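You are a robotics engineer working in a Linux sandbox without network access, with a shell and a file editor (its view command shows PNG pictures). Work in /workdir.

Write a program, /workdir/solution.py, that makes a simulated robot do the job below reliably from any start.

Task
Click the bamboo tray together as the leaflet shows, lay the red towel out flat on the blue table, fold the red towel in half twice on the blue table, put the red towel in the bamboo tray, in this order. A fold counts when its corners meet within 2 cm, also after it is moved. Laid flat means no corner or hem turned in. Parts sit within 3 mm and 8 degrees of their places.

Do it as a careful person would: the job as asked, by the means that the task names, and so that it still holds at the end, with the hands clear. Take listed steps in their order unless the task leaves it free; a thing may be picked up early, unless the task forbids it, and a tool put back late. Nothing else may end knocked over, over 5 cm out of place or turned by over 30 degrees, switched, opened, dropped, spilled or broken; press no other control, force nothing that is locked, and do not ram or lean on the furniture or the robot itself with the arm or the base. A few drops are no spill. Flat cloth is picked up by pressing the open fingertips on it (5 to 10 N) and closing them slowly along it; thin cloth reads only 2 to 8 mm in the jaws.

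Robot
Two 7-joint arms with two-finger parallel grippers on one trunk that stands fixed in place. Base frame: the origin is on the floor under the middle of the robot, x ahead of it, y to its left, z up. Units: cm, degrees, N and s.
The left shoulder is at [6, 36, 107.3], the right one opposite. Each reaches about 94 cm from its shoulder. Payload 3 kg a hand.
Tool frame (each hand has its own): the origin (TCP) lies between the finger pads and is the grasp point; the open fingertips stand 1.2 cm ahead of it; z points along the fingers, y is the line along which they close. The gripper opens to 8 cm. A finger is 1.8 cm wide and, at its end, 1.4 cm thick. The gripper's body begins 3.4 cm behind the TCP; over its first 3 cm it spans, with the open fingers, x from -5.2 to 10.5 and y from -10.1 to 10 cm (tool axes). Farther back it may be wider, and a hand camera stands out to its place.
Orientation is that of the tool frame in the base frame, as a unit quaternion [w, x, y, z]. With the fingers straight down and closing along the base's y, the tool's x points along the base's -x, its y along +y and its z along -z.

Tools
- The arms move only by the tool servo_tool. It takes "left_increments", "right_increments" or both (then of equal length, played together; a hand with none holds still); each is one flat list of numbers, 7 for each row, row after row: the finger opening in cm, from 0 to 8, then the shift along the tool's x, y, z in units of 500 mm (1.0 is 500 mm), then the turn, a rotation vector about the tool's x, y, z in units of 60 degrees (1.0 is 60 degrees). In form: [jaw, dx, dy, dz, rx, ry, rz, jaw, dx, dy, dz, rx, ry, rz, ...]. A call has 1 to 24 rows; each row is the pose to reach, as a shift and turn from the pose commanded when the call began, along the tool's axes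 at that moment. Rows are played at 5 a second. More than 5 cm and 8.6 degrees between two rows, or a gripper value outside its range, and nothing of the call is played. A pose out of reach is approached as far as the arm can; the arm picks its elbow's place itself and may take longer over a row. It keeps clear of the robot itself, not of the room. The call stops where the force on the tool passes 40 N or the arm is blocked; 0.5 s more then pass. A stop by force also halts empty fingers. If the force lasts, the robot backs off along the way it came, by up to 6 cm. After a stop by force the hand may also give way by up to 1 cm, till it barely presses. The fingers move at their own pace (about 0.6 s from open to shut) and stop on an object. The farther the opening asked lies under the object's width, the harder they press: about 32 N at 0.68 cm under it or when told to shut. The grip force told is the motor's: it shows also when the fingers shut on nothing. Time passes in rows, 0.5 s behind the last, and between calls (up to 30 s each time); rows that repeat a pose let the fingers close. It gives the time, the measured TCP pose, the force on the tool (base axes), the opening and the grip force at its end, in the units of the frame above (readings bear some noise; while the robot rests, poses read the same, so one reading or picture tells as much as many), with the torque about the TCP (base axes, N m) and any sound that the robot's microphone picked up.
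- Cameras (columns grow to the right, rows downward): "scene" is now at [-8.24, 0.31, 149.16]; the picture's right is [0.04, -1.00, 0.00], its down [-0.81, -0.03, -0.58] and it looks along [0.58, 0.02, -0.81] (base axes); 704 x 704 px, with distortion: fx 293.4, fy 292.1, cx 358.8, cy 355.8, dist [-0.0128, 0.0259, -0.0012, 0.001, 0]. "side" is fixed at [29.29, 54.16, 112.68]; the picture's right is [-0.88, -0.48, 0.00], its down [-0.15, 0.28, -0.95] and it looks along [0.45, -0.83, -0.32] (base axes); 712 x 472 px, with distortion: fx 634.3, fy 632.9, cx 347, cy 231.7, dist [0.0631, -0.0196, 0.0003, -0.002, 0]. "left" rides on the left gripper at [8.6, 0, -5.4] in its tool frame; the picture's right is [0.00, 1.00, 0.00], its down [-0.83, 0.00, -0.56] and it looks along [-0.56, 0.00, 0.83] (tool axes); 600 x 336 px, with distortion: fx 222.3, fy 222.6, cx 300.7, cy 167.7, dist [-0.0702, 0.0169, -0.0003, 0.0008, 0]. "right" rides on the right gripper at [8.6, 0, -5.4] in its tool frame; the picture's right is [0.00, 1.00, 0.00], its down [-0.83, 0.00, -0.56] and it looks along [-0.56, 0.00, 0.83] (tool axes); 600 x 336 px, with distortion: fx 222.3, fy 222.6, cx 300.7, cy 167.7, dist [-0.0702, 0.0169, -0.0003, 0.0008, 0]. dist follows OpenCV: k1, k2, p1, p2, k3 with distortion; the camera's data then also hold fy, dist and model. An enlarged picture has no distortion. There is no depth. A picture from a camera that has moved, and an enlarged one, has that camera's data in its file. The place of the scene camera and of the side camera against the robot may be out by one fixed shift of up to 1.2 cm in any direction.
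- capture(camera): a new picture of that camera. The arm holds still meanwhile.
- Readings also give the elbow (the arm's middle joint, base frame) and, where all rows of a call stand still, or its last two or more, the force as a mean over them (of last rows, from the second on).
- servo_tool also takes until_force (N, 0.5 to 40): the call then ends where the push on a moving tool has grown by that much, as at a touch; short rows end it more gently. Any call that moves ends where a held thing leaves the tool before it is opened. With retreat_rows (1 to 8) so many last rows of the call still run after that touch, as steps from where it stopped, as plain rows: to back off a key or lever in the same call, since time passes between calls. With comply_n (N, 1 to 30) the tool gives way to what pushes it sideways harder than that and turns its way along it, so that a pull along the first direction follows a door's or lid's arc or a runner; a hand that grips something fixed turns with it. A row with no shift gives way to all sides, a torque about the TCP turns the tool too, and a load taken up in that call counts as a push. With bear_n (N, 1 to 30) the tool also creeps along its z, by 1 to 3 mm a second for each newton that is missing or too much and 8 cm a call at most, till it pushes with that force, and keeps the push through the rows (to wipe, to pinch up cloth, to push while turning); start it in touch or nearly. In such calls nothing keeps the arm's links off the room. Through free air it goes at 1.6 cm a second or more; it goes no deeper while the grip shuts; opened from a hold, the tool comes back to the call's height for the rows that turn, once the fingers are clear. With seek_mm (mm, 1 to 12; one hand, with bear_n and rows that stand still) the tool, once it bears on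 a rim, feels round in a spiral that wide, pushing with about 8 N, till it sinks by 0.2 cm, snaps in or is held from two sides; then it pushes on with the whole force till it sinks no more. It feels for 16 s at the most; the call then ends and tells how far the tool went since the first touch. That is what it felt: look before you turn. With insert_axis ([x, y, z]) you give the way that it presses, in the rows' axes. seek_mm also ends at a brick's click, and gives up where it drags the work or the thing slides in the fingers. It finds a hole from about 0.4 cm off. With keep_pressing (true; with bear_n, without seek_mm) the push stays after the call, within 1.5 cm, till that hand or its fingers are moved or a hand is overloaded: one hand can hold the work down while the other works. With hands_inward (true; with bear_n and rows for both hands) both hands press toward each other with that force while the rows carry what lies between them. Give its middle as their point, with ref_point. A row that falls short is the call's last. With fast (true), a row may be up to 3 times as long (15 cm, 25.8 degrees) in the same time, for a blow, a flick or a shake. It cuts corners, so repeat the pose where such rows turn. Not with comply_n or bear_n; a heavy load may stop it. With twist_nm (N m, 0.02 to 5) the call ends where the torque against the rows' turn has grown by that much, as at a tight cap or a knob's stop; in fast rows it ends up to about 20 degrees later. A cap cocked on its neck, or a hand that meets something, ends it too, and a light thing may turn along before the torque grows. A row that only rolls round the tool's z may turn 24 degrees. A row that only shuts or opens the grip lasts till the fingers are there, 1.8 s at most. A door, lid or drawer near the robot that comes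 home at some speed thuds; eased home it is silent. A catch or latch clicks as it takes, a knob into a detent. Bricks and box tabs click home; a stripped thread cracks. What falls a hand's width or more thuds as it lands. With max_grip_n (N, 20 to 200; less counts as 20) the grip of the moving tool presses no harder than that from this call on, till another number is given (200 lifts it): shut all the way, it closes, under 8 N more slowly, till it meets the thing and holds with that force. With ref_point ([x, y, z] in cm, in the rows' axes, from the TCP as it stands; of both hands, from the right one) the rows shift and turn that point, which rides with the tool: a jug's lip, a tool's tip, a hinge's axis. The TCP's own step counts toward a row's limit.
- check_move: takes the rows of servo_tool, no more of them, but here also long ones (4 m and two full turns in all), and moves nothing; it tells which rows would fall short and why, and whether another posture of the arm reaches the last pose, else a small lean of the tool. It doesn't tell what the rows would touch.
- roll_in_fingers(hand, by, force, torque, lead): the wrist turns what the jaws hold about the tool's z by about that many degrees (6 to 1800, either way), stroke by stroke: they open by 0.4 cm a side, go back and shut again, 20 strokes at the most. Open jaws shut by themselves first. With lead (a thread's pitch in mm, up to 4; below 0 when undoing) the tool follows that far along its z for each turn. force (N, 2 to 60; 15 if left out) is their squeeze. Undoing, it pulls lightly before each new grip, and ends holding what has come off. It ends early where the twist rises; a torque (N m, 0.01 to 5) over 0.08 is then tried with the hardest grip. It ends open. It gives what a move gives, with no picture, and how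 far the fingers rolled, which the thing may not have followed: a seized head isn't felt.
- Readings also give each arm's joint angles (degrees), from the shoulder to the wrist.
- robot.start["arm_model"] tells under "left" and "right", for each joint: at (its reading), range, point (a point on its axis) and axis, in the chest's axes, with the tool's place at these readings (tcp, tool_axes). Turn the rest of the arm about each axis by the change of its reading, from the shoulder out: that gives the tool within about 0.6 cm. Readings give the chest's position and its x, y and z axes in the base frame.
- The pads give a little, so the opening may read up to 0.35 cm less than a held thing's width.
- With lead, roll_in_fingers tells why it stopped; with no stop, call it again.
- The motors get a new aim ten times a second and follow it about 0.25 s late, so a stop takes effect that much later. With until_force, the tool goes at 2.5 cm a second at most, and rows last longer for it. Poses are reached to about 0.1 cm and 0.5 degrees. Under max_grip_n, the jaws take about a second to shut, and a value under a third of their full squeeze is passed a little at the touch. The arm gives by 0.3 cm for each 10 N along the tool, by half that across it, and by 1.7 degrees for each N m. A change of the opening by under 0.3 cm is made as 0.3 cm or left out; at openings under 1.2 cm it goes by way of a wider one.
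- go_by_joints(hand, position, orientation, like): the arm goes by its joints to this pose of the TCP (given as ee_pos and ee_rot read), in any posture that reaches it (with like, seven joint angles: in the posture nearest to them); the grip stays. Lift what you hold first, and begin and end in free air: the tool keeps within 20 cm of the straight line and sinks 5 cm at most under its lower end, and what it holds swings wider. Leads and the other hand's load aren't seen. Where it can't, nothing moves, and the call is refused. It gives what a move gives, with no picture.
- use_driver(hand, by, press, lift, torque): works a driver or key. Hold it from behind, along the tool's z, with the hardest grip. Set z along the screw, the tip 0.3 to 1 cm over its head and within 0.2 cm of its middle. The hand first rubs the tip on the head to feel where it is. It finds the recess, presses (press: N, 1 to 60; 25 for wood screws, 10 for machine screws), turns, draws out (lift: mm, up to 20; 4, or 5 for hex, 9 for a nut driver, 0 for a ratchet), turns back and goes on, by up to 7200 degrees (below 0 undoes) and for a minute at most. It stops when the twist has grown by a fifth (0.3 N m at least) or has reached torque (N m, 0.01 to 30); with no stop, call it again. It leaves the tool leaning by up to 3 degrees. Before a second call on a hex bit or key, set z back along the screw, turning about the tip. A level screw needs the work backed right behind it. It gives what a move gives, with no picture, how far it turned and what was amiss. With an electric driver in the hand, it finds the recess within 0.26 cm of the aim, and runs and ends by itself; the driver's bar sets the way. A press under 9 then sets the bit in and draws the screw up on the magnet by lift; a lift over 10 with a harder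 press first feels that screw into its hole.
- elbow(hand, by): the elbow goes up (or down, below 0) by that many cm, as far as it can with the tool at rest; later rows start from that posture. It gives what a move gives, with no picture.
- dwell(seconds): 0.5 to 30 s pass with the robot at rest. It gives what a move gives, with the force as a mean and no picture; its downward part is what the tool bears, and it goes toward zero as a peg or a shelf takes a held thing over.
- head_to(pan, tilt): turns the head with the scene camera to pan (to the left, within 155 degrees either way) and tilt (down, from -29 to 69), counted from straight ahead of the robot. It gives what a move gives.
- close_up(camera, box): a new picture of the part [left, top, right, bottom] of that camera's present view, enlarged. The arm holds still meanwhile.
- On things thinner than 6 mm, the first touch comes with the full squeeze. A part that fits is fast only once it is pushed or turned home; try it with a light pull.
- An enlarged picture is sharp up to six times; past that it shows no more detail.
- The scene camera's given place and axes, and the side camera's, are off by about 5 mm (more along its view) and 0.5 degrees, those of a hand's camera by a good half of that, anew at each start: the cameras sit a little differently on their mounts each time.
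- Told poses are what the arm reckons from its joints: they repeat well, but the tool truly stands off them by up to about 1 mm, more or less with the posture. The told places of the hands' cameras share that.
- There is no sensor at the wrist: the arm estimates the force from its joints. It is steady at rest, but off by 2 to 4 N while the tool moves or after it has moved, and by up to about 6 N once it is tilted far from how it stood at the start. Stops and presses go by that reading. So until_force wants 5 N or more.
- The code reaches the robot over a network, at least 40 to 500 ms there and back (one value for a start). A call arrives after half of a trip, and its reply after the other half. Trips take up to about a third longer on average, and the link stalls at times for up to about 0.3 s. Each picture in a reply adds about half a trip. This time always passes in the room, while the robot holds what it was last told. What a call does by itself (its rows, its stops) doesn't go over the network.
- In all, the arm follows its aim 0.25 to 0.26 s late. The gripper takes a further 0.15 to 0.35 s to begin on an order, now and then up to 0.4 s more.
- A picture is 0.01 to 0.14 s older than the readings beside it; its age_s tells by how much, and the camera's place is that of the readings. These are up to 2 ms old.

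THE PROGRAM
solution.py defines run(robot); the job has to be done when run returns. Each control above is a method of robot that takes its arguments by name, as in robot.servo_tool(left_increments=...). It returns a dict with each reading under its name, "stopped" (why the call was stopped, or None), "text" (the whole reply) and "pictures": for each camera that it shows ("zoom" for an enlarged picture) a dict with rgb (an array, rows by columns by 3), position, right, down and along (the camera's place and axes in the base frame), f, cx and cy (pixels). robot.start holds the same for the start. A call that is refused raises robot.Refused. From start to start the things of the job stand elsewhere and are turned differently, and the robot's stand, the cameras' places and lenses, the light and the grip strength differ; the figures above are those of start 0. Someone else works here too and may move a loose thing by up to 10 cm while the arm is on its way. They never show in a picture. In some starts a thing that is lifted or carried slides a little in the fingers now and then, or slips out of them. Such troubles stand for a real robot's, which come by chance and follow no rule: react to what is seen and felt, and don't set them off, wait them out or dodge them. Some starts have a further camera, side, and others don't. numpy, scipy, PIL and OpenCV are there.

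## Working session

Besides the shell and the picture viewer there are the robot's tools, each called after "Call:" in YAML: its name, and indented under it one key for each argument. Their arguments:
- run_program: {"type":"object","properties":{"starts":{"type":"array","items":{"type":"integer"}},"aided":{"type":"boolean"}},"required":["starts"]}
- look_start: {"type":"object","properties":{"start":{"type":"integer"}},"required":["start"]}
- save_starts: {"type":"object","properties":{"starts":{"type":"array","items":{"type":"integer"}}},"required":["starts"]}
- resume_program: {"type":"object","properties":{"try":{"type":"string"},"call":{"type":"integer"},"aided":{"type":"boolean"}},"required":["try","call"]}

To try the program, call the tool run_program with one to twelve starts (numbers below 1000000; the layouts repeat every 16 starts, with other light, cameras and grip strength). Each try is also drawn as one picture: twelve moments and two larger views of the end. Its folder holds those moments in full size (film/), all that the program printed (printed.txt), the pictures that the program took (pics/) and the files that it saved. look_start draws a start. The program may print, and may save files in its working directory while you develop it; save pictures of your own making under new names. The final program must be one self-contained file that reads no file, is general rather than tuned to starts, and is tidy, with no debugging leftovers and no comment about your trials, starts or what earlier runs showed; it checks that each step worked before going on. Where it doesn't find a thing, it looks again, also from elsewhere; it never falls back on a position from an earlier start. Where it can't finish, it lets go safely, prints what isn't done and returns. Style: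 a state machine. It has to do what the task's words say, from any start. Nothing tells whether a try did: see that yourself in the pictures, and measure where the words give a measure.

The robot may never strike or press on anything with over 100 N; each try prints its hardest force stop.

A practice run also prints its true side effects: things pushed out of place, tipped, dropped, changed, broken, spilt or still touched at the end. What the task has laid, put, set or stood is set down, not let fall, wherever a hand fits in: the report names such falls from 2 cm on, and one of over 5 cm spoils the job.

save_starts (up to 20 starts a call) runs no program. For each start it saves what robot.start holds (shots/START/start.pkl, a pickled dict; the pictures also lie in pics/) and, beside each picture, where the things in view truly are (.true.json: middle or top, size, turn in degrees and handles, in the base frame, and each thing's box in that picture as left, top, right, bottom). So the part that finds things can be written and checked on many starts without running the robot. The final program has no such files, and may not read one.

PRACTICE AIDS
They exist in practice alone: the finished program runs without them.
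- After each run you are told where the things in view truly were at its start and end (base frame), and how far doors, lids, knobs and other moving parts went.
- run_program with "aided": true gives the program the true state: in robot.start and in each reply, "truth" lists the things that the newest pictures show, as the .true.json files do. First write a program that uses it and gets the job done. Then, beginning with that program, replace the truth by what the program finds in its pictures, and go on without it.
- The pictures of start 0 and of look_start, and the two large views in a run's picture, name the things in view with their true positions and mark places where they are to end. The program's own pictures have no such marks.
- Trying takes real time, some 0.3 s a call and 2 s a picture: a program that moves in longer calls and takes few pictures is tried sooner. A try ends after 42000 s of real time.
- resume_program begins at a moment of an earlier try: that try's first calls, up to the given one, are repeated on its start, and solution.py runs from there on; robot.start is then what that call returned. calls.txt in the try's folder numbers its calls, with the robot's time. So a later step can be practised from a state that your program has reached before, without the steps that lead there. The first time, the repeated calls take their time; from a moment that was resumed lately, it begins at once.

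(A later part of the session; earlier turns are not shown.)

```bash
cd /workdir; cat src/d_find.py src/g_place.py src/z_job.py dev/devtools.py dev/build.py dev/x1.py dev/x2.py dev/x3.py dev/lib.py dev/show.py dev/ed.py
```

```text
# ---------------------------------------------------------------- finding things

def cells(x, y, step, height=0.0):
    return grid(np.arange(*x, step), np.arange(*y, step), [height])


def on_table(table, points, margin=0.0):
    local = carry(inverse(table), points)
    return (np.abs(local[..., 0] - TABLE_SIZE[0] / 2) < TABLE_SIZE[0] / 2 - margin) & (
        np.abs(local[..., 1]) < TABLE_SIZE[1] / 2 - margin)


def patches(view, wanted, height, step, join=1):
    """Connected patches of a mask on the level plane at a height, as points, largest first."""
    xs, ys = np.arange(15, 120, step), np.arange(-90, 90, step)
    points = grid(xs, ys, [height]).reshape(len(xs), len(ys), 3)
    mask = wanted(points, view.project(points)).astype(np.uint8)
    count, labels = cv2.connectedComponents(cv2.morphologyEx(mask, cv2.MORPH_CLOSE, disc(join)))
    return sorted((points[labels == k] for k in range(1, count)), key=len, reverse=True)


def find_table(view):
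    """The table's pose: its origin is the middle of its front edge."""
    return search(view, TABLE, [shift(0, 0, TOP)], cells((20, 60), (-35, 35), 0.7), view.colour("table"), 0.7)


def find_leaflet(view, table):
    poses = [table @ turn(Z, yaw) for yaw in np.arange(-24, 25, 3.0)]
    return search(view, LEAFLET, poses, cells((28, 62), (-42, 42), 1.0), view.colour("paper"), 1.0)


def find_tray(view, table):
    colour = view.colour("tray")
    found = patches(view, lambda p, uv: (sample(colour, uv) > 0.5) & on_table(table, p, 2.5), TOP + RIM / 2, 0.5)
    if not found:
        return None, 0.0
    (x, y), _, yaw = cv2.minAreaRect(found[0][:, :2].astype(np.float32))
    poses = [shift(x, y, TOP) @ turn(Z, yaw + quarter + extra) for quarter in range(0, 360, 90) for extra in (-3, 0, 3)]
    return search(view, TRAY, poses, cells((-4, 4.1), (-4, 4.1), 0.5), colour, 0.5, count=2)


def resting(kind, lying, yaw, floor=TOP):
    """The pose of a part whose middle is over the base origin, standing or lying on its side."""
    shape = SHAPES[kind]
    height = shape.high[1] if lying else shape.middle[2]
    return shift(0, 0, floor + height) @ turn(Z, yaw) @ turn(X, (94 if kind == "rail" else 90) * lying) @ shift(*-shape.middle)


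def middle_of(kind, pose):
    return carry(pose, SHAPES[kind].middle)


def is_lying(pose):
    return pose[2, 2] < 0.7


def covered(view, things, margin):
    """A mask of the pixels that known things (shape, pose) take up, with a margin in pixels."""
    mask = np.zeros(view.light.shape, np.uint8)
    for shape, pose in things:
        for prism in shape.prisms:
            corners = view.project(carry(pose, prism.corners))
            cv2.fillConvexPoly(mask, cv2.convexHull(np.rint(np.clip(corners, -9999, 9999)).astype(np.int32)), 1)
    return cv2.dilate(mask, disc(margin)) > 0


def towel_mask(view, scale):
    """The red of the towel and the cream lines in it, but not dark things that lie on it."""
    red = cv2.morphologyEx((view.colour("towel") > 0.5).astype(np.uint8), cv2.MORPH_OPEN, disc(1))
    around = blur(view.light * red, 2 * scale) / (blur(red.astype(np.float32), 2 * scale) + 1e-6)
    lines = (view.light > around + 0.1) | (view.colour("towel") > 0.2)
    return (cv2.morphologyEx(red, cv2.MORPH_CLOSE, disc(1.2 * scale)) > 0) & lines


def in_tray(tray, points, margin=0.0):
    local = carry(inverse(tray), points)
    return (np.abs(local[..., 0]) < 14.4 - margin) & (np.abs(local[..., 1]) < 11 - margin)


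def part_colour(view, kind, point, tray):
    """Where a view has the colour of a part; in front of the tray, the part has to stand out from bamboo."""
    differs = ramp(view.red - 0.3 * view.yellow, 0.22, 0.27) if kind == "board" else ramp(view.yellow, 0.36, 0.26)
    return np.where(covered(view, [(TRAY, tray)], 0), differs, view.colour(kind, view.scale(point)))


def find_part(view, kind, middle, floor, region, tray, others):
    """The likeliest pose of a kind of part in a region of a floor, and its score; others are known things."""
    scale = view.scale(middle)
    unexplained = ~covered(view, others + [(TRAY, tray)] * int(floor == TOP), 3)
    free = unexplained & ~towel_mask(view, scale)
    colour = part_colour(view, kind, middle, tray) * free
    edges = blur(np.abs(view.grain(1)) * free, 0.6 * scale)
    hint = (blur(colour, 1) > 0.5) & (edges > 0.06)
    if kind == "block":
        hint |= (edges > 0.15) & free & (view.colour("table") > 0.5)
    found = [(None, 0.0)]
    for lying in (False, True):
        poses = [resting(kind, lying, yaw, floor) for yaw in range(0, 360 if lying else 180, 5)]
        for patch in patches(view, lambda points, uv: sample(hint, uv) & region(points),
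                             middle_of(kind, poses[0])[2], 0.45, 3)[:5]:
            if len(patch) > 15:
                found.append(search(view, SHAPES[kind], poses, patch * [1, 1, 0], colour, 0.45, 3, (), unexplained))
    return max(found, key=lambda item: item[1])


def widest_four(hull):
    """The four points of a convex ring that span the largest area: near left, near right, far right, far left."""
    lever = np.cross(hull[None, :, None] - hull[:, None, None], hull[None, None] - hull[:, None, None])[..., 2]
    a, c = np.unravel_index(np.ptp(lever, axis=2).argmax(), lever.shape[:2])
    four = hull[[a, lever[a, c].argmin(), c, lever[a, c].argmax()]]
    return max((np.roll(four, k, 0) for k in range(4)),
               key=lambda ring: sum(corner @ toward(135 + 90 * k) for k, corner in enumerate(ring)))


class Outline:
    """The towel as it shows from above: its area, its four outermost corners in turn and how it fills them."""

    def __init__(self, view, place, height=TOP, step=0.25):
        xs, ys = np.arange(place.front - 12, place.front + 72, step), np.arange(-85, 85, step)
        points = grid(xs, ys, [height]).reshape(len(xs), len(ys), 3)
        uv = view.project(points).astype(np.float32)
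        red, blue = (cv2.remap(view.colour(name).astype(np.float32), uv, None, cv2.INTER_LINEAR) > 0.5
                     for name in ("towel", "table"))
        red = cv2.morphologyEx(red.astype(np.uint8), cv2.MORPH_OPEN, disc(1))
        hem = (cv2.dilate(red, disc(1.3 / step)) > 0) & ~blue & place.bare(points, 0.4)
        mask = cv2.morphologyEx(red | hem, cv2.MORPH_CLOSE, disc(0.8 / step))
        rims, _ = cv2.findContours(mask, cv2.RETR_EXTERNAL, cv2.CHAIN_APPROX_NONE)
        rim = max(rims, key=cv2.contourArea, default=None)
        if rim is None or cv2.contourArea(rim) * step ** 2 < 60:
            raise Trouble("the towel is not in sight")
        self.cloth = points[cv2.drawContours(0 * mask, [rim], 0, 1, -1) > 0]
        self.rim = points[rim[:, 0, 1], rim[:, 0, 0]]
        self.area = len(self.cloth) * step ** 2
        self.corners = widest_four(self.rim[cv2.convexHull(rim, returnPoints=False)[:, 0]])
        self.sides = np.linalg.norm(np.roll(self.corners, -1, 0) - self.corners, axis=1)
        self.first = int(self.sides[1::2].sum() > self.sides[::2].sum())        # the first long side
        within = np.linalg.norm(self.cloth - self.corners[:, None], axis=2) < 7
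        self.flaws = np.abs(within.sum(1) * step ** 2 - 43)
        self.dent = -Prism(self.corners - Z * 50, Z * 100).distance(self.rim).min()

    def square_corner(self, k):
        """A corner of an outline that lies square to the table, from the two edges that meet in it."""
        near = self.rim[np.linalg.norm(self.rim - self.corners[k], axis=1) < 6]
        outward = toward(135 + 90 * k).round() + Z
        return np.sort(near * outward, 0)[-len(near) // 3:].mean(0) * outward


# ---------------------------------------------------------------- the workplace

# The leaflet's steps: the part and where it sits in the tray's frame.
SITES = [("board", shift(15.4, 0, FLOOR) @ turn(Z, 90)),
         ("block", shift(-15.4, 0, FLOOR) @ turn(Z, 90)),
         ("rail", shift(0, 11.7, RIM)),
         ("rail", shift(0, -11.7, RIM))]
SURE = 1.0                      # score of a thing that is seen well
HALF_TURN = turn(Z, 180)


class Workplace:
    """What is known of the table and the things on it, and the states that find them."""

    def __init__(self, robot):
        self.arms = Arms(robot)
        self.eyes = Eyes(robot, self.arms)
        self.table = self.leaflet = self.tray = None
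        self.seated = []            # indices of the sites that are done
        self.loose = []             # (kind, pose) of the parts on the table, the next one first
        self.held = None            # pose of the held part in the frame of the right tool

    @property
    def front(self):
        return self.table[0, 3]

    def bare(self, points, margin):
        """Which points lie on the table, in front of the leaflet or beside it."""
        local = carry(inverse(self.leaflet), points)
        return on_table(self.table, points, margin) & ((local[..., 0] < -margin) | (np.abs(local[..., 1]) > 23 + margin))

    def seated_parts(self):
        return [(SHAPES[SITES[k][0]], self.tray @ SITES[k][1]) for k in self.seated]

    def surroundings(self, loose):
        return [(BEHIND_LEAFLET, self.leaflet)] + [(SHAPES[kind], pose) for kind, pose in loose]

    def obstacles(self):
        """All that a hand must keep clear of, but for the next part."""
        return self.surroundings(self.loose[1:]) + [(TRAY_WALLS, self.tray)] + self.seated_parts()

    def own_hand(self):
        return Shape(fingers(self.arms.width("right")), pitch=2), self.arms.pose("right")

    def look_round(self):
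        """Find the table, the leaflet and the tray with the scene camera."""
        self.arms.park(jaw=8.0)
        for pan, tilt in ((0, 42), (-12, 46), (8, 38)):
            self.eyes.aim_head(pan, tilt)
            view = self.eyes.scene((26, 118), (-84, 74))
            self.table, table_score = find_table(view)
            self.leaflet, _ = find_leaflet(view, self.table)
            self.tray, tray_score = find_tray(view, self.table)
            log("table", table_score, spot(self.table), "tray", tray_score)  #DEV
            if table_score > 0.5 and tray_score > SURE:
                return self.calibrate
        raise Trouble("the table and the tray are not in sight")

    def tray_in(self, view, hidden_by=()):
        """The tray's pose in a view, near its last one or as far off as someone may have moved it."""
        found = [search(view, TRAY, [self.tray @ turn(Z, yaw) for yaw in np.linspace(-1.5 * reach, 1.5 * reach, count)],
                        cells((-reach, reach + 0.1), (-reach, reach + 0.1), step), view.colour("tray"), step, 1, hidden_by)
                 for reach, count, step in ((2, 5, 0.25), (12, 13, 0.6))]
        pose, score = max(found, key=lambda item: item[1])
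        log("  tray in view", view.n, score, difference(self.tray, pose)[[0, 1, 5]], versus(view, "tray", pose))  #DEV
        if score < SURE:
            raise Trouble("the tray is not where it was")
        return pose

    def follow_tray(self):
        """Check with the scene camera whether the tray still stands where it did."""
        x, y, _ = spot(self.tray)
        pose = self.tray_in(self.eyes.scene((x - 30, x + 30), (y - 30, y + 30)), self.seated_parts())
        if np.any(apart(pose, self.tray) > [0.8, 2]):
            self.tray = pose

    def calibrate(self):
        """Learn the mounting errors of the right hand's camera and the scene camera from the tray."""
        views, middle = [], np.minimum(spot(self.tray), [66, 99, 99])
        for distance, heading, lean, aside in ((40, 180, -10, (0, 4)), (28, 100, -15, (0, 0)),
                                               (28, 260, 10, (0, 0)), (20, 320, 0, (-8, 0))):
            self.arms.travel({"right": looking_at(middle + [*aside, RIM], distance, heading, lean)})
            views.append((self.eyes.hand("right"), [self.own_hand()]))
        self.tray = self.tray_in(*views[0])
        numbers, shares = fit(lambda n: [(view, view.told @ motion(n[:6]), TRAY, slid(self.tray, n[6:]), hidden)
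                                         for view, hidden in views],
                              np.array([0.3, 0.3, 0.5, 0.35, 0.35, 0.35, 1, 1, 2]), (16, 10, 6, 4, 2.5, 1.5))
        log("calibrated", numbers[:6], np.array(shares), versus(views[0][0], "tray", slid(self.tray, numbers[6:])))  #DEV
        if min(shares) < 0.5:
            return self.look_round
        self.eyes.error["right"], self.tray = numbers[:6], slid(self.tray, numbers[6:])
        self.arms.park(["right"])
        view = self.eyes.scene((26, 118), (-84, 74))
        numbers, shares = fit(lambda n: [(view, view.told @ motion(n[:6]), shape, pose, ()) for shape, pose in
                                         ((TRAY, self.tray), (TABLE, slid(self.table, n[6:])))],
                              np.array([0.9, 0.9, 0.9, 0.5, 0.5, 0.5, 2, 2, 0.2]), (9, 6, 4, 2.5, 1.5))
        log("scene", numbers[:6], np.array(shares), spot(slid(self.table, numbers[6:])))  #DEV
        if shares[0] < 0.5:
            return self.look_round
        self.eyes.error["scene"], self.table = numbers[:6], slid(self.table, numbers[6:])
        view.camera = view.told @ motion(numbers[:6])
        self.leaflet, _ = find_leaflet(view, self.table)
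        self.calibrated = True
        return self.carry_on

    def way_is_clear(self, goal):
        way = np.r_[spot(goal)[:2] - spot(self.tray)[:2], wrap(bearing(goal[:3, 0]) - bearing(self.tray[:3, 0]))]
        others = self.surroundings(self.loose)
        least = min(1.5, gap(TRAY, self.tray, others) - 0.1)
        return all(gap(TRAY, slid(self.tray, way * share), others) > least for share in np.linspace(0.1, 1, 10))

    def slide_tray(self, goal):
        """Take the tray by a side (its rail, once that is on) and slide it to a pose."""
        arms = self.arms
        grips = [shift(*spot(SITES[k][1])) @ hand_at((0, 0, 3.0 if k in self.seated else -0.2), heading)
                 for k in (2, 3) for heading in (0, 180)]
        swing = wrap(bearing(goal[:3, 0]) - bearing(self.tray[:3, 0]))
        others = self.surroundings(self.loose)

        def cost(grip):
            wound = abs(winding("right", goal @ grip) - winding("right", self.tray @ grip) - swing) > 120
            return 9 * wound + sum(strain("right", tray @ grip) + max(0, 1 - gap(hand_shape(4), tray @ grip, others))
                                   for tray in (self.tray, goal))

        grip = min(grips, key=cost)
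        arms.travel({"right": raised(self.tray @ grip, 14)}, jaw=4.5)
        self.tray = self.tray_in(self.eyes.hand("right"), [self.own_hand(), *self.seated_parts()])
        arms.move("right", raised(self.tray @ grip, 3))
        if not arms.move("right", self.tray @ grip, step=1.5, until_force=10):
            raise Trouble("the hand does not get down to the tray")
        arms.grip(["right"], 0)
        if abs(arms.width("right") - 1.4) > 0.35:
            raise Trouble("the tray is not in the fingers")
        way = np.r_[spot(goal)[:2] - spot(self.tray)[:2], wrap(bearing(goal[:3, 0]) - bearing(self.tray[:3, 0]))]
        arms.move("right", *(slid(self.tray, way * share) @ grip for share in np.linspace(0.1, 1, 10)), step=2)
        self.tray = slid(self.tray, way)
        arms.grip(["right"], 4.5)
        arms.rise(["right"], 14)
        self.tray = self.tray_in(self.eyes.hand("right"), [self.own_hand(), *self.seated_parts()])


# ---------------------------------------------------------------- the job

ATTEMPTS = 9                    # how often one step is tried


class Job(Assembly, Laundry):
    """The state machine: each state is a method that gives the next state, or None at the end."""

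    calibrated = False

    def carry_on(self):
        """Go on with the first step that is not done yet."""
        if not self.calibrated:
            return self.look_round
        if len(self.seated) < len(SITES):
            return self.find_parts
        return self.clear_table

    def recover(self):
        """Put down what the hands hold and take them out of the way."""
        if len(self.seated) == len(SITES):
            self.put_towel_down()
        else:
            self.put_part_down()
            if self.loose and self.loose[0][0] == self.kind and self.arms.pose("right")[2, 3] < TOP + 30:
                return self.find_again
        self.arms.park(jaw=8.0)
        return self.carry_on

    def give_up(self):
        """Say what is left to do, and leave the work in a safe state."""
        steps = [f"click in the {kind}" for k, (kind, _) in enumerate(SITES) if k not in self.seated]
        steps += ["lay the towel flat", "fold it", "fold it again", "put it in the tray"][self.folds + bool(self.folds):]
        print("Not done: " + ", ".join(steps) + ".")
        try:
            self.recover()
            self.arms.park()
        except (Trouble, self.arms.robot.Refused) as trouble:
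            print(f"The hands could not be taken clear: {trouble}")

    def work(self):
        state, visits = self.carry_on, collections.Counter()
        while state:
            key = state.__name__, len(self.seated)
            visits[key] += state not in (self.carry_on, self.judge_towel, self.smooth)
            if state not in (self.carry_on, self.judge_towel): log("==", *key)  #DEV
            if V.over(self): return  #DEV
            if visits[key] > ATTEMPTS:
                return self.give_up()
            try:
                state = state()
            except (Trouble, self.arms.robot.Refused) as trouble:
                print(f"{state.__name__}: {trouble}")
                log("TROUBLE", trouble)  #DEV
                state = self.recover


def run(robot):
    Job(robot).work()
import builtins, pickle, os, traceback
np.set_printoptions(precision=2,suppress=True,linewidth=220)
LOGT=[0]
def log(*a):
    with open('log.txt','a') as f: builtins.print('%6.1f'%LOGT[0],*['%.2f'%x if isinstance(x,(float,np.floating)) else x for x in a],file=f)
def extra(r): return [l[:110] for l in r['text'].split('\n') if l and not l.startswith(('stops so far','left_','right_','t:','chest','head','left j','right j','truth'))]
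def note(arms,plan,options):
    r=arms.reading; LOGT[0]=r['t']; e=extra(r)
    bad=[(h,apart(arms.pose(h),rows[-1][1])) for h,rows in plan.items() if np.any(apart(arms.pose(h),rows[-1][1])>[.8,3])]
    expected=isinstance(options,dict) and ('until_force' in options or 'seek_mm' in options or 'bear_n' in options)
    if expected: e=[l for l in e if 'heard' in l or 'short' in l or 'left the' in l]; bad=[]
    if e or bad or options=='joints':
        log('     !',options,e,bad,[(h,r[h+'_ee_pos'],np.round(r[h+'_joint angles']).astype(int).tolist()) for h in (plan or HANDS)] if bad or options=='joints' else '')
TRUTH={}; NPIC=[0]
def keep(eyes,camera,view,r):
    LOGT[0]=eyes.arms.reading['t']; NPIC[0]+=1
    z=dict(r['pictures']['zoom']); z['rgb']=cv2.imencode('.jpg',z['rgb'],[1,95])[1]
    view.n=NPIC[0]; view.truth=r.get('truth',[])
    with open('views.pkl','ab') as f: pickle.dump(dict(n=NPIC[0],t=LOGT[0],camera=camera,pic=z,error=eyes.error[camera],tint=view.tint,truth=view.truth,pose={h:eyes.arms.pose(h) for h in HANDS},width={h:eyes.arms.width(h) for h in HANDS}),f)
DEVNAMES={'board':'back board','block':'name block','rail':'black side rail','tray':'bamboo tray'}
def versus(view,kind,pose):
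    sh=TRAY if kind=='tray' else SHAPES[kind]; c=carry(pose,(sh.low+sh.high)/2+[0,0,.38*(kind=='tray')])
    ts=[t for t in view.truth if t['name']==DEVNAMES[kind] and 'centre' in t]
    if not ts: return ''
    t=min(ts,key=lambda t:np.linalg.norm(t['centre']-c))
    return 'err %s yaw %.1f tilt %s/%.1f'%(pose[:3,:3].T@(c-t['centre']),wrap(bearing(pose[:,0])-t['yaw']-90*(kind in('rail','tray')),0,180),t['tilt'],np.degrees(np.arccos(np.clip(pose[2,2],-1,1))))
def true_towel(view):
    for t in view.truth:
        if t['name']=='red towel':
            C=np.array(t['own_corners']); g=[round(float(np.linalg.norm(C[i]-C[j])),1) for i in range(4) for j in range(i)]
            return C.ravel().round(1).tolist(),t['top_z'],t['lies_open'],*(['GAPS',g] if min(g)<5 else [])
    return ()
class V:
    press=10; ease=0.5; like=True; loss=7.2; back=1.6; peeks=True
    @staticmethod
    def peek(job,hand=None):
        if not V.peeks: return
        if hand: view=job.eyes.take(hand,(170,110,430,336))
        else: view=job.eyes.take('scene',(130,80,570,520))
        log('   peek',view.n,[tips(job.arms.pose(h)) for h in HANDS],*true_towel(view))
    @staticmethod
    def finish(job):
        x,y,_=spot(job.tray); view=job.eyes.scene((x-22,x+22),(y-22,y+22)); log('FINAL',view.n,spot(job.tray),*true_towel(view))
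    t0=None; cap=420
    @staticmethod
    def begin(job):
        if V.t0 is None: V.t0=LOGT[0]; log('CLOTH begins')
    @staticmethod
    def over(job):
        if V.t0 is not None and LOGT[0]>V.t0+V.cap: log('CAPPED'); return True
"""build.py [final] [extra dev files...]"""
import sys,glob,re
a=sys.argv[1:]; src=''.join(open(f).read() for f in sorted(glob.glob('/workdir/src/[a-z]_*.py')))
if a[:1]==['final']: src=''.join(l for l in src.splitlines(True) if '#DEV' not in l)
else: src+='\n'+''.join(open('/workdir/dev/'+f).read()+'\n' for f in ['devtools.py']+a)
compile(src,'solution.py','exec'); open('/workdir/solution.py','w').write(src)
def run(robot):
    import time
    t=time.time()
    try: Job(robot).work()
    except Exception as e: log(traceback.format_exc()[-700:])
    log('END real',time.time()-t,'cpu',time.process_time())
def run(robot):
    import time
    t=time.time(); i=start_id(robot)
    job=Job(robot); job.seated=[0,1,2,3]
    Laundry.middle=property(lambda s:0.73*s.front-21+9)
    job.clear_table=job.judge_towel; job.bring_tray=lambda y: 1/0
    try: job.work()
    except Exception as e: log(traceback.format_exc()[-700:])
    log('END real',time.time()-t,'cpu',time.process_time())
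def run(robot):
    import time
    t=time.time(); i=start_id(robot); V.lay='A' if i in (0,1,2,4,6,9) else 'B'; log('start',i,V.lay)
    try: Job(robot).work()
    except Exception as e: log(traceback.format_exc()[-700:])
    log('END real',time.time()-t,'cpu',time.process_time())
import glob,sys,os
sys.path.insert(0,'/workdir/dev')
for _f in sorted(glob.glob('/workdir/src/[a-y]_*.py')): exec(compile(open(_f).read(),_f,'exec'))
from data import *
from mont import mont
def thing(T,name): return [t for t in T if t['name']==name and ('centre' in t or name=='blue table')]
NAMES={'board':'back board','block':'name block','rail':'black side rail'}
np.set_printoptions(precision=2,suppress=True,linewidth=200)
def draw(v,items,k=1,g=0.7):
    im=cv2.resize(bright(v.rgb[...,::-1],g),None,fx=k,fy=k,interpolation=cv2.INTER_CUBIC)
    for sh,pose in items:
        _,uv,_,w=v.outline(sh,pose)
        for p,ww in zip(uv,w): cv2.circle(im,tuple(np.round(((p+.5)*k-.5)*16).astype(int)),12,(0,255,0) if ww>.9 else (0,200,255),-1,cv2.LINE_AA,4)
    return im
def crop(v,im,pt,r,k=1):
    c=v.project(np.array(pt,float))*k; s=r*v.scale(np.array(pt,float))*k
    return cv2.getRectSubPix(im,(int(2*s),int(2*s)),tuple(map(float,c)))
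import pickle
def lastrun(start=None):
    return sorted(glob.glob('/workdir/runs/*_start%s'%('*' if start is None else start)))[-1]
def records(run):
    out={}
    with open(run+'/views.pkl','rb') as f:
        while True:
            try: r=pickle.load(f)
            except EOFError: return out
            out[r['n']]=r
def view_of(r,error=None):
    z=dict(r['pic']); z['rgb']=cv2.imdecode(z['rgb'],1); v=View(z,r['error'] if error is None else error,r['tint']); v.truth=r['truth']; v.n=r['n']; return v
def log(*a): print(*['%.2f'%x if isinstance(x,(float,np.floating)) else x for x in a])
exec(open('/workdir/dev/devtools.py').read().split('DEVNAMES')[0].join(['','']) if 0 else 'DEVNAMES'+open('/workdir/dev/devtools.py').read().split('DEVNAMES',1)[1])
def held_records(run):
    H={}
    with open(run+'/held.pkl','rb') as f:
        while True:
            try: h=pickle.load(f); H[h[0]]=h
            except EOFError: return H
class FakeArms:
    def __init__(s,r): s.r=r
    def pose(s,h): return s.r['pose'][h]
    def width(s,h): return s.r['width'][h]
"""show.py start|runfolder n1 n2 ... [-w width] [-c cols]"""
from lib import *
a=sys.argv[1:]; w=500;c=3
if '-w' in a: k=a.index('-w'); w=int(a[k+1]); del a[k:k+2]
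if '-c' in a: k=a.index('-c'); c=int(a[k+1]); del a[k:k+2]
ims=[]
for x in a:
    if ':' in x:
        s,x=x.split(':'); R=records('/workdir/runs/'+s if '_' in s else lastrun(s)); tag=s
    for n in x.split(','):
        r=R[int(n)]; im=bright(cv2.imdecode(r['pic']['rgb'],1)[...,::-1],.7).copy(); cv2.putText(im,f'{tag}:{n} t={r["t"]:.0f}',(4,18),0,.6,(0,255,255),2); ims.append(im)
mont(ims,'/workdir/dev/m.png',c,w)
def sub(f,a,b):
    f='/workdir/src/'+f; s=open(f).read(); assert s.count(a)==1,(f,s.count(a),a); open(f,'w').write(s.replace(a,b))
def between(f,a,b,new):
    f='/workdir/src/'+f; s=open(f).read(); i=s.index(a); j=s.index(b,i+1) if b else len(s); open(f,'w').write(s[:i]+new+s[j:])
```

```bash
cd /workdir; cat src/c_view.py
```

```text
# ---------------------------------------------------------------- pictures

def ramp(value, zero, one):
    return np.clip((value - zero) / (one - zero), 0, 1)


def blur(image, sigma):
    return cv2.GaussianBlur(image, (0, 0), sigma)


def disc(radius):
    return cv2.getStructuringElement(cv2.MORPH_ELLIPSE, (2 * int(radius) + 1,) * 2)


def sample(image, uv):
    """The image at the nearest pixels; zero outside it."""
    u, v = np.rint(uv[..., 0]).astype(int), np.rint(uv[..., 1]).astype(int)
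    inside = (u >= 0) & (u < image.shape[1]) & (v >= 0) & (v < image.shape[0])
    return image[v * inside, u * inside] * inside


class View:
    """An undistorted picture with its camera's pose and its colours, relative to the table's."""

    def __init__(self, picture, error, tint=None):
        self.rgb = np.asarray(picture["rgb"], np.float32)
        self.f, self.centre = picture["f"], np.array([picture["cx"], picture["cy"]])
        self.told = shift(*picture["position"])
        self.told[:3, :3] = Rotation.from_matrix(
            np.transpose([picture["right"], picture["down"], picture["along"]])).as_matrix()
        self.camera = self.told @ motion(error)
        self.grains, self.strokes = {}, None
        logs = np.log(blur(self.rgb, 1.0) + 2)
        self.light = logs.mean(2)
        chroma = logs[..., :2] - logs[..., 1:]
        self.tint = self.table_tint(chroma) if tint is None else tint
        self.red, self.yellow = (chroma - self.tint).astype(np.float32).transpose(2, 0, 1)

    def table_tint(self, chroma):
        """The table is the bluest of the large surfaces in front of the robot."""
        uv = self.project(grid(np.arange(45, 95, 0.7), np.arange(-60, 50, 0.7), [TOP]))
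        found = np.stack([sample(blur(chroma[..., k], 2), uv) for k in (0, 1)], 1)
        found = found[found.any(1)]
        order = np.argsort(found.sum(1))
        return np.median(found[order[len(order) // 10:len(order) // 3]], 0)

    def project(self, points, camera=None):
        local = carry(inverse(self.camera if camera is None else camera), points)
        return local[..., :2] / np.maximum(local[..., 2:], 0.1) * self.f + self.centre

    def lift(self, uv, height):
        """Where the rays of these pixels meet the level plane at that height."""
        uv = np.asarray(uv, float)
        rays = np.concatenate([(uv - self.centre) / self.f, np.ones_like(uv[..., :1])], -1) @ self.camera[:3, :3].T
        return spot(self.camera) + rays * (height - self.camera[2, 3]) / np.minimum(rays[..., 2:], -0.02)

    def scale(self, point):
        """Pixels for each cm at a point."""
        return self.f / np.linalg.norm(point - spot(self.camera))

    def colour(self, name, scale=8.0):
        """How well each pixel suits a material, from 0 to 1."""
        red, yellow = self.red, self.yellow
        if name == "table":
            return ramp(red + yellow, 0.34, 0.22)
        if name == "paper":
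            return ramp(red + yellow, 0.15, 0.3)
        if name == "towel":
            return ramp(red - yellow, 0.35, 0.55)
        if name == "tray":
            return ramp(yellow, 0.2, 0.33) * ramp(red - yellow, 0.15, 0.0)
        if name == "board":
            return ramp(yellow, 0.1, 0.22) * ramp(red - yellow, -0.14, -0.04) * ramp(red - yellow, 0.5, 0.3)
        around = np.ones((int(5.5 * scale),) * 2, np.uint8)
        dark = cv2.morphologyEx(self.light, cv2.MORPH_BLACKHAT, around)
        if name == "rail":
            return ramp(dark, 0.35, 0.7) * ramp(red + yellow, 0.75, 0.5)
        return ramp(dark, 0.1, 0.35) * ramp(red + yellow, 0.22, 0.08)

    def grain(self, sigma):
        """Sharp edges (not soft shadows) as complex numbers of twice their angle, about 1 in size."""
        if not self.grains:
            logs = np.log(self.rgb + 8)
            logs += 1.5 * (logs - logs.mean(2, keepdims=True))
            fine, soft = ((cv2.Sobel(image, -1, 1, 0) + 1j * cv2.Sobel(image, -1, 0, 1)) / 8
                          for image in (blur(logs, 1.0), blur(logs, 3.0)))
            size = np.sqrt((np.abs(fine) ** 2).mean(2))
            sharp = ramp(size - np.sqrt((np.abs(soft) ** 2).mean(2)) - np.median(size), 0, 0.015 + np.median(size))
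            self.grains[0] = sharp * (fine ** 2).mean(2) / (size ** 2 + 1e-9)
        sigma = round(2 * sigma) / 2
        if sigma not in self.grains:
            field = self.grains[0]
            self.grains[sigma] = (blur(field.real, sigma) + 1j * blur(field.imag, sigma)) * np.hypot(1, sigma / 2)
        return self.grains[sigma]

    def lettering(self):
        """Thin strokes that are much lighter than their surroundings and not red."""
        if self.strokes is None:
            lighter = cv2.morphologyEx(self.light, cv2.MORPH_TOPHAT, disc(4))
            thin = ramp(lighter, 0.15, 0.35) * ramp(blur(self.red + self.yellow, 3), 0.45, 0.3)
            self.strokes = ramp(blur(thin, 2), 0.05, 0.35)
        return self.strokes

    def outline(self, shape, pose, camera=None, hidden_by=()):
        """The visible edge points of a shape (in its own frame), their pixels, outward normals and weights."""
        camera = self.camera if camera is None else camera
        shown, weight = shape.seen_from(carry(inverse(pose), spot(camera)))
        points = shape.points[shown]
        world = carry(pose, points)
        uv = self.project(world, camera)
        ahead, out = (self.project(carry(pose, points + 0.01 * way[shown]), camera) - uv
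                      for way in (shape.tangents, shape.one + shape.other))
        normals = ahead[:, ::-1] * [1, -1] / (np.linalg.norm(ahead, axis=1, keepdims=True) + 1e-9)
        normals[np.sum(normals * out, 1) < 0] *= -1
        keep = np.all((uv > 3) & (uv < np.array(self.rgb.shape[1::-1]) - 4), 1)
        for other, other_pose in hidden_by:
            for prism in other.prisms:
                keep &= ~prism.hides(carry(inverse(other_pose), world), carry(inverse(other_pose), spot(camera)))
        return points[keep], uv[keep], normals[keep], weight[keep]

    def edges_near(self, uv, normals, reach):
        """Offset along each normal to the likeliest edge within reach, and that edge's clearness (0 to 1)."""
        steps = np.arange(-np.ceil(reach) - 1.5, np.ceil(reach) + 1.6, 0.5)
        line = uv[:, None] + normals[:, None] * steps[:, None]
        profile = 0
        for side in (-1.5, 0, 1.5):
            at = (line + side * normals[:, None, ::-1] * [1, -1]).astype(np.float32)
            profile = profile + cv2.remap(self.rgb, at, None, cv2.INTER_LINEAR, borderMode=cv2.BORDER_REPLICATE) / 3
        rise = profile[:, 3:] + profile[:, 2:-1] - profile[:, 1:-2] - profile[:, :-3]
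        grey = rise.mean(2, keepdims=True)
        size = np.sqrt(grey[..., 0] ** 2 + 4 * ((rise - grey) ** 2).mean(2)) / (profile.mean((1, 2))[:, None] + 10)
        offsets = steps[2:-1] - 0.25
        before, here, after = size[:, :-2], size[:, 1:-1], size[:, 2:]
        merit = (here >= before) * (here > after) * here * np.exp(-0.7 * (offsets[1:-1] / reach) ** 2)
        best = np.arange(len(uv)), merit.argmax(1)
        fine = 0.25 * (after - before)[best] / np.maximum((2 * here - before - after)[best], 1e-9)
        return offsets[1:-1][best[1]] + np.clip(fine, -0.25, 0.25), ramp(here[best], 0.05, 0.25) * (merit[best] > 0)


def fit(model, spread, reaches=(6, 4, 2.5, 2)):
    """Adjust numbers, each with its prior spread, till outlines lie on the pictures' edges.

    model(numbers) lists (view, camera, shape, pose, hidden_by). Gives the numbers and, for each
    item, the share of its outline that lies on an edge.
    """
    numbers = np.zeros(len(spread))
    for reach in (*reaches, None):
        marks = []
        for view, camera, shape, pose, hidden_by in model(numbers):
            points, uv, normals, weight = view.outline(shape, pose, camera, hidden_by)
            offset, clear = view.edges_near(uv, normals, reach or 2) if len(uv) else (weight, weight)
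            marks.append((points, uv + normals * offset[:, None], normals, weight, offset, clear))
        if reach is None:
            return numbers, [np.sum(weight * clear * np.exp(-(offset / 1.5) ** 2)) / (weight.sum() + 3)
                             for *_, weight, offset, clear in marks]

        def misfit(trial):
            parts = [trial / spread]
            for (view, camera, _, pose, _), (points, goal, normals, weight, _, clear) in zip(model(trial), marks):
                miss = np.sum((view.project(carry(pose, points), camera) - goal) * normals, 1) / (0.3 * reach)
                parts.append(np.sign(miss) * np.sqrt(weight * clear * np.log1p(miss ** 2)))
            return np.concatenate(parts)

        numbers = least_squares(misfit, numbers, x_scale=spread, max_nfev=8).x


def slid(pose, numbers):
    """A pose shifted on the table and turned about the vertical through it."""
    return placed(turn(Z, numbers[2]) @ pose, spot(pose) + [numbers[0], numbers[1], 0])


def settle(view, shape, pose, reach=0.5, hidden_by=()):
    """Fit a thing that rests on the table to one view."""
    wide = max(3.0, reach * view.scale(spot(pose)))
    numbers, _ = fit(lambda n: [(view, view.camera, shape, slid(pose, n), hidden_by)],
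                              np.array([1.0, 1.0, 8.0]), (wide, (wide + 2) / 2, 2.5, 2))
    return slid(pose, numbers)


def likeness(view, shape, pose, shifts, grain, colour, band, hidden_by=()):
    """For each shift of the pose: edges along the outline, the colour within it, and none just outside."""
    points, _, normals, weight = view.outline(shape, pose, hidden_by=hidden_by)
    uv = view.project(carry(pose, points) + shifts[:, None])
    expected = weight * (normals[:, 0] - 1j * normals[:, 1]) ** 2 / (weight.sum() + 3)
    outer = weight == 1
    step = sample(colour, (uv - band * normals)[:, outer]) - sample(colour, (uv + band * normals)[:, outer])
    within = sample(colour, view.project(carry(pose, shape.core) + shifts[:, None]))
    score = (sample(grain, uv) @ expected).real + 0.4 * step.sum(1) / (outer.sum() + 3) + 0.4 * within.mean(1)
    if shape.letters is not None:
        eye = unit(carry(inverse(pose), spot(view.camera)))
        text, blank = (sample(view.lettering(), view.project(carry(pose, strip * [1, np.sign(eye[1]), 1])
                                                             + shifts[:, None])).mean(1) for strip in shape.letters)
        score += 0.6 * ramp(abs(eye[1]), 0.1, 0.35) * (text - blank - 0.4)
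    return score


def search(view, shape, poses, shifts, colour, step, count=4, hidden_by=(), free=1):
    """Try each pose at each shift (step apart) and fit the best few; gives the best pose and its score."""
    band = max(1.5, step * view.scale(spot(poses[0]) + shifts.mean(0)))
    grain, tried, fitted = view.grain(band / 2) * free, [], []
    for pose in poses:
        middle = shift(*shifts.mean(0)) @ pose
        score = likeness(view, shape, middle, shifts - shifts.mean(0), grain, colour, band, hidden_by)
        tried.append((score.max(), shift(*shifts[score.argmax()]) @ pose))
    starts = []
    for _, pose in sorted(tried, key=lambda item: -item[0]):
        if len(starts) < count and all(np.any(apart(pose, other) > [2 * step, 12]) for other in starts):
            starts.append(pose)
            pose = settle(view, shape, pose, step, hidden_by)
            score = likeness(view, shape, pose, np.zeros((1, 3)), view.grain(1) * free, colour, 3, hidden_by)
            fitted.append((pose, score[0]))
    return max(fitted, key=lambda item: item[1])
```

```bash
cd /workdir; awk '$1>=340' runs/022_start5/log.txt | cut -c1-330 | head -70
```

```text
 360.6   elbow right [-5.71, -25.8, 136.0] [-36.2, -42.7, 9.3, 155.5, 6.8, 66.8, -32.0]
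 361.8      ! joints [] [] [('left', [34.85, 49.87, 107.89], [-1, -46, -22, 155, -16, 69, -11]), ('right', [35.05, -50.01, 107.99], [-26, -42, 1, 156, 0, 67, -26])]
 361.8   towel 42 0.51 [24.25 36.75 24.63 34.5 ] [2.75 1.12 5.62 3.31] 0.88
 361.8    seen [38.12 15.25 38.37 -9.   75.12 -9.25 72.62 15.25] true [37.2, 15.0, 74.1, 72.8, 15.1, 74.1, 72.9, 14.9, 74.2, 37.7, 15.3, 74.2] 75.80 0.52 GAPS [35.6, 35.7, 0.2, 0.6, 35.1, 35.2]
 361.8   front edge [37.37 15.5  74.  ] [38.13 -9.36 74.  ] depth [36.2  36.61] front 35.37
 361.8 == draw_to_edge 4
 370.9   tugged [(array([38.3 , 13.09, 74.28]), array([ 4.1,  0.5, 12. ])), (array([38.22, -6.64, 74.25]), array([4. , 0.6, 8.5]))]
 374.6   towel 43 0.50 [25.   34.51 24.81 32.77] [3.94 0.44 3.94 3.31] 1.13
 374.6    seen [ 35.87  15.5   35.87  -9.5   70.37 -10.25  68.62  14.5 ] true [33.5, 15.0, 73.4, 68.9, 14.4, 74.1, 69.0, 14.2, 74.2, 33.9, 15.3, 74.1] 75.80 0.52 GAPS [35.4, 35.5, 0.2, 0.9, 35.0, 35.1]
 374.6   front edge [33.32 15.5  74.  ] [33.79 -9.31 74.  ] depth [36.2  36.61] front 35.37
 374.6 == fold_again 4
 380.2   posture left [  11.  -10.   36.  166. -110.   28.   63.] [0.06 0.24]
 381.6      ! joints [] [] [('left', [32.86, 13.21, 87.13], [27, -9, 20, 166, -110, 31, 62]), ('right', [32.84, -6.94, 87.2], [21, -2, 33, 159, -99, 34, 57])]
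 381.6   posture right [ 21.  -2.  33. 159. -99.  34.  57.] [0.09 0.48]
 382.7      ! joints [] [] [('left', [32.86, 13.2, 87.15], [27, -9, 20, 166, -110, 31, 62]), ('right', [32.84, -7.06, 87.09], [21, -2, 33, 159, -101, 35, 58])]
 388.9   clamped [(0.3, array([2.4, 1.2, 8.5])), (0.29, array([5.9, 0.9, 9.4]))] [35.58 13.19 74.82]
 388.9    peek 44 [array([35.58, 13.19, 74.82]), array([35.54, -6.9 , 74.85])] [33.7, 14.2, 76.5, 68.1, 14.4, 74.1, 68.2, 14.2, 74.2, 34.0, 14.6, 76.4] 76.50 0.51 GAPS [34.5, 34.6, 0.2, 0.5, 34.2, 34.3]
 399.6   out 45 2.15 [63.94 13.06 87.94] tail [38.6  15.16 74.  ] [37.37 -9.5  74.  ] [63.5, 14.1, 90.4, 39.0, 15.2, 74.3, 38.9, 14.9, 74.1, 63.6, 14.4, 90.1] 90.40 0.39 GAPS [29.3, 29.5, 0.4, 0.4, 29.2, 29.4]
 404.1    peek 46 [array([42.27, 13.17, 75.96]), array([41.23, -7.  , 75.87])] [40.7, 14.3, 77.9, 38.7, 15.0, 74.3, 38.8, 14.8, 74.1, 41.0, 14.6, 77.8] 78.00 0.26 GAPS [4.2, 4.3, 0.3, 0.4, 4.2, 4.3]
 411.9   towel 47 0.28 [24.33 19.25 25.03 18.52] [0.88 1.12 0.38 2.25] 0.57
 411.9    seen [38.87 15.   36.87 -9.25 56.12 -9.25 57.37 15.75] true [39.2, 14.7, 74.4, 38.7, 15.1, 74.3, 38.8, 14.8, 74.1, 39.9, 15.0, 74.5] 77.80 0.27 GAPS [0.6, 0.5, 0.4, 0.8, 1.2, 1.2]
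 411.9   front edge [38.35 15.19 74.  ] [36.88 -9.73 74.  ] depth [19.27 19.61] front 35.37
 411.9 == draw_to_edge 4
 421.4   tugged [(array([38.25, 12.34, 74.47]), array([ 3.5,  0.9, 11.1])), (array([38.16, -7.53, 74.42]), array([3.6, 0.3, 9.5]))]
 425.4   towel 48 0.28 [21.51 19.51 24.5  18.88] [13.75  1.    1.19  1.38] 0.32
 425.4    seen [34.12 12.5  33.37 -9.   52.87 -8.25 52.62 16.25] true [34.5, 14.5, 74.4, 34.0, 14.8, 74.3, 34.1, 14.5, 74.1, 35.1, 14.8, 74.5] 77.60 0.26 GAPS [0.6, 0.5, 0.4, 0.7, 1.1, 1.1]
 425.4 == spread 4
 429.4   from above [33.87 12.5  33.12 -8.5  53.12 -9.   51.87 16.5 ] [1.44 2.81 4.06 4.38]
 432.1    option -7.78 Hold([51.3   3.69 74.7 ] way 93 span 28.0 (90, 90) lean [-0. -0.])
 432.1   hold Hold([51.3   3.69 74.7 ] way 93 span 19.1 (90, 90) lean [-0. -0.]) B
 442.6   pinch [('left', array([50.96, 13.24, 74.56]), 0.66)]
 453.0   pinch [('right', array([51.78, -6.01, 74.02]), 0.0)]
 458.9   pinch [('right', array([51.8 , -5.81, 74.01]), 0.0)]
 464.7   pinch [('right', array([51.81, -5.9 , 74.01]), 0.0)]
 466.3 TROUBLE the towel does not come up in the fingers
 466.3 == recover 4
 471.8      ! {} ['stopped in row 8 (left hand): the force on the tool passed its limit at 40 N (the readings are from after the '] [('left', array([8.83, 5.07]))] [('left', [51.9, 13.18, 85.9], [-3, 17, 27, 136, -8, 28, 36])]
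 477.6 == clear_table 4
 477.6   tray in view 50 1.52 [-0.1   0.17 -0.16] err [-0.1   0.2  -0.07] yaw 0.4 tilt 0/0.0
 477.6   tray [ 49.87 -46.8   74.  ] 91.57 goal [ 49.87 -47.02  74.  ] True
 477.6   towel 51 0.19 [18.45 17.38 22.73  9.76] [22.12  9.94 13.12  4.25] 0.20
 477.6    seen [60.37 23.25 45.37 12.5  58.62  1.25 69.87 21.  ] true [62.5, 23.5, 74.1, 64.1, 18.4, 74.1, 61.8, 11.6, 78.5, 46.7, 15.6, 74.1] 80.60 0.18
 477.6 == spread 4
 482.9   from above [59.37 22.75 44.87 12.   57.87  0.75 70.62 20.5 ] [22.56  8.38 12.25  8.19]
 485.6    option -7.06 Hold([63.24 11.28 74.7 ] way 57 span 28.0 (90, 90) lean [-0.  0.])
 485.6   hold Hold([63.24 11.28 74.7 ] way 57 span 17.1 (90, 90) lean [-0.  0.]) B
 500.7   still open [0.74]
 502.1   pinch [('right', array([58.66,  4.09, 74.36]), 0.74)]
 513.1   pinch [('left', array([67.81, 18.46, 74.01]), 0.0)]
 518.7   pinch [('left', array([67.86, 18.37, 74.03]), 0.0)]
 523.5   still open [3.68]
 525.4   pinch [('left', array([67.91, 18.54, 74.03]), 0.0)]
 527.0 TROUBLE the towel does not come up in the fingers
 527.0 == recover 4
 529.5      ! {} ['right hand out of reach, approached as far as the arm can: row 4 (row 4: the arm would meet the other arm; sho'] [('right', array([15.5 ,  0.41]))] [('right', [55.26, 1.85, 91.05], [73, 30, -38, 110, 24, 49, 55])]
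 531.6      ! {} ['stopped in row 8 (right hand): the force on the tool passed its limit at 47 N (the readings are from after the'] [('right', array([8.92, 1.76]))] [('right', [47.34, 1.96, 75.98], [73, 39, -27, 121, 39, 26, 49])]
 538.6   elbow right [-12.0, -58.0, 123.29] [38.0, -69.7, -49.3, 151.4, -45.3, 89.1, 16.8]
 541.3      ! joints [] [] [('left', [34.97, 49.98, 108.02], [-23, -42, -2, 156, -2, 67, -24]), ('right', [35.03, -50.02, 108.01], [-26, -42, 0, 156, 0, 67, -26])]
 541.3 == clear_table 4
 541.3   tray in view 53 1.54 [-0.11  0.17 -0.17] err [-0.11  0.2  -0.07] yaw 0.4 tilt 0/0.0
 541.3   tray [ 49.87 -46.8   74.  ] 91.57 goal [ 49.87 -47.02  74.  ] True
 541.3   towel 54 0.19 [16.45 19.62 15.27 13.25] [20.75 15.81  2.56  4.75] 1.31
 541.3    seen [42.87 10.25 47.62 -5.5  63.87  5.5  54.12 17.25] true [59.9, 11.7, 74.2, 59.7, 9.0, 74.1, 54.0, 17.4, 74.1, 42.2, 6.2, 74.2] 80.20 0.20 GAPS [2.7, 8.2, 10.2, 18.5, 17.7, 16.3]
 541.3 == spread 4
 546.2   from above [42.62 10.5  46.37 -5.   62.87  5.25 53.12 16.5 ] [18.62 12.88  2.    8.12]
 549.0    option -6.72 Hold([53.99  1.14 74.7 ] way 32 span 28.0 (90, 270) lean [-0.  0.])
 549.0   hold Hold([53.99  1.14 74.7 ] way 32 span 13.0 (90, 270) lean [-0.  0.]) B
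 559.8   pinch [('right', array([48.58, -2.14, 74.4 ]), 0.0)]
 566.0   pinch [('right', array([48.58, -2.32, 74.45]), 0.19)]
 577.2   pinch [('left', array([59.65,  4.67, 74.02]), 0.0)]
```

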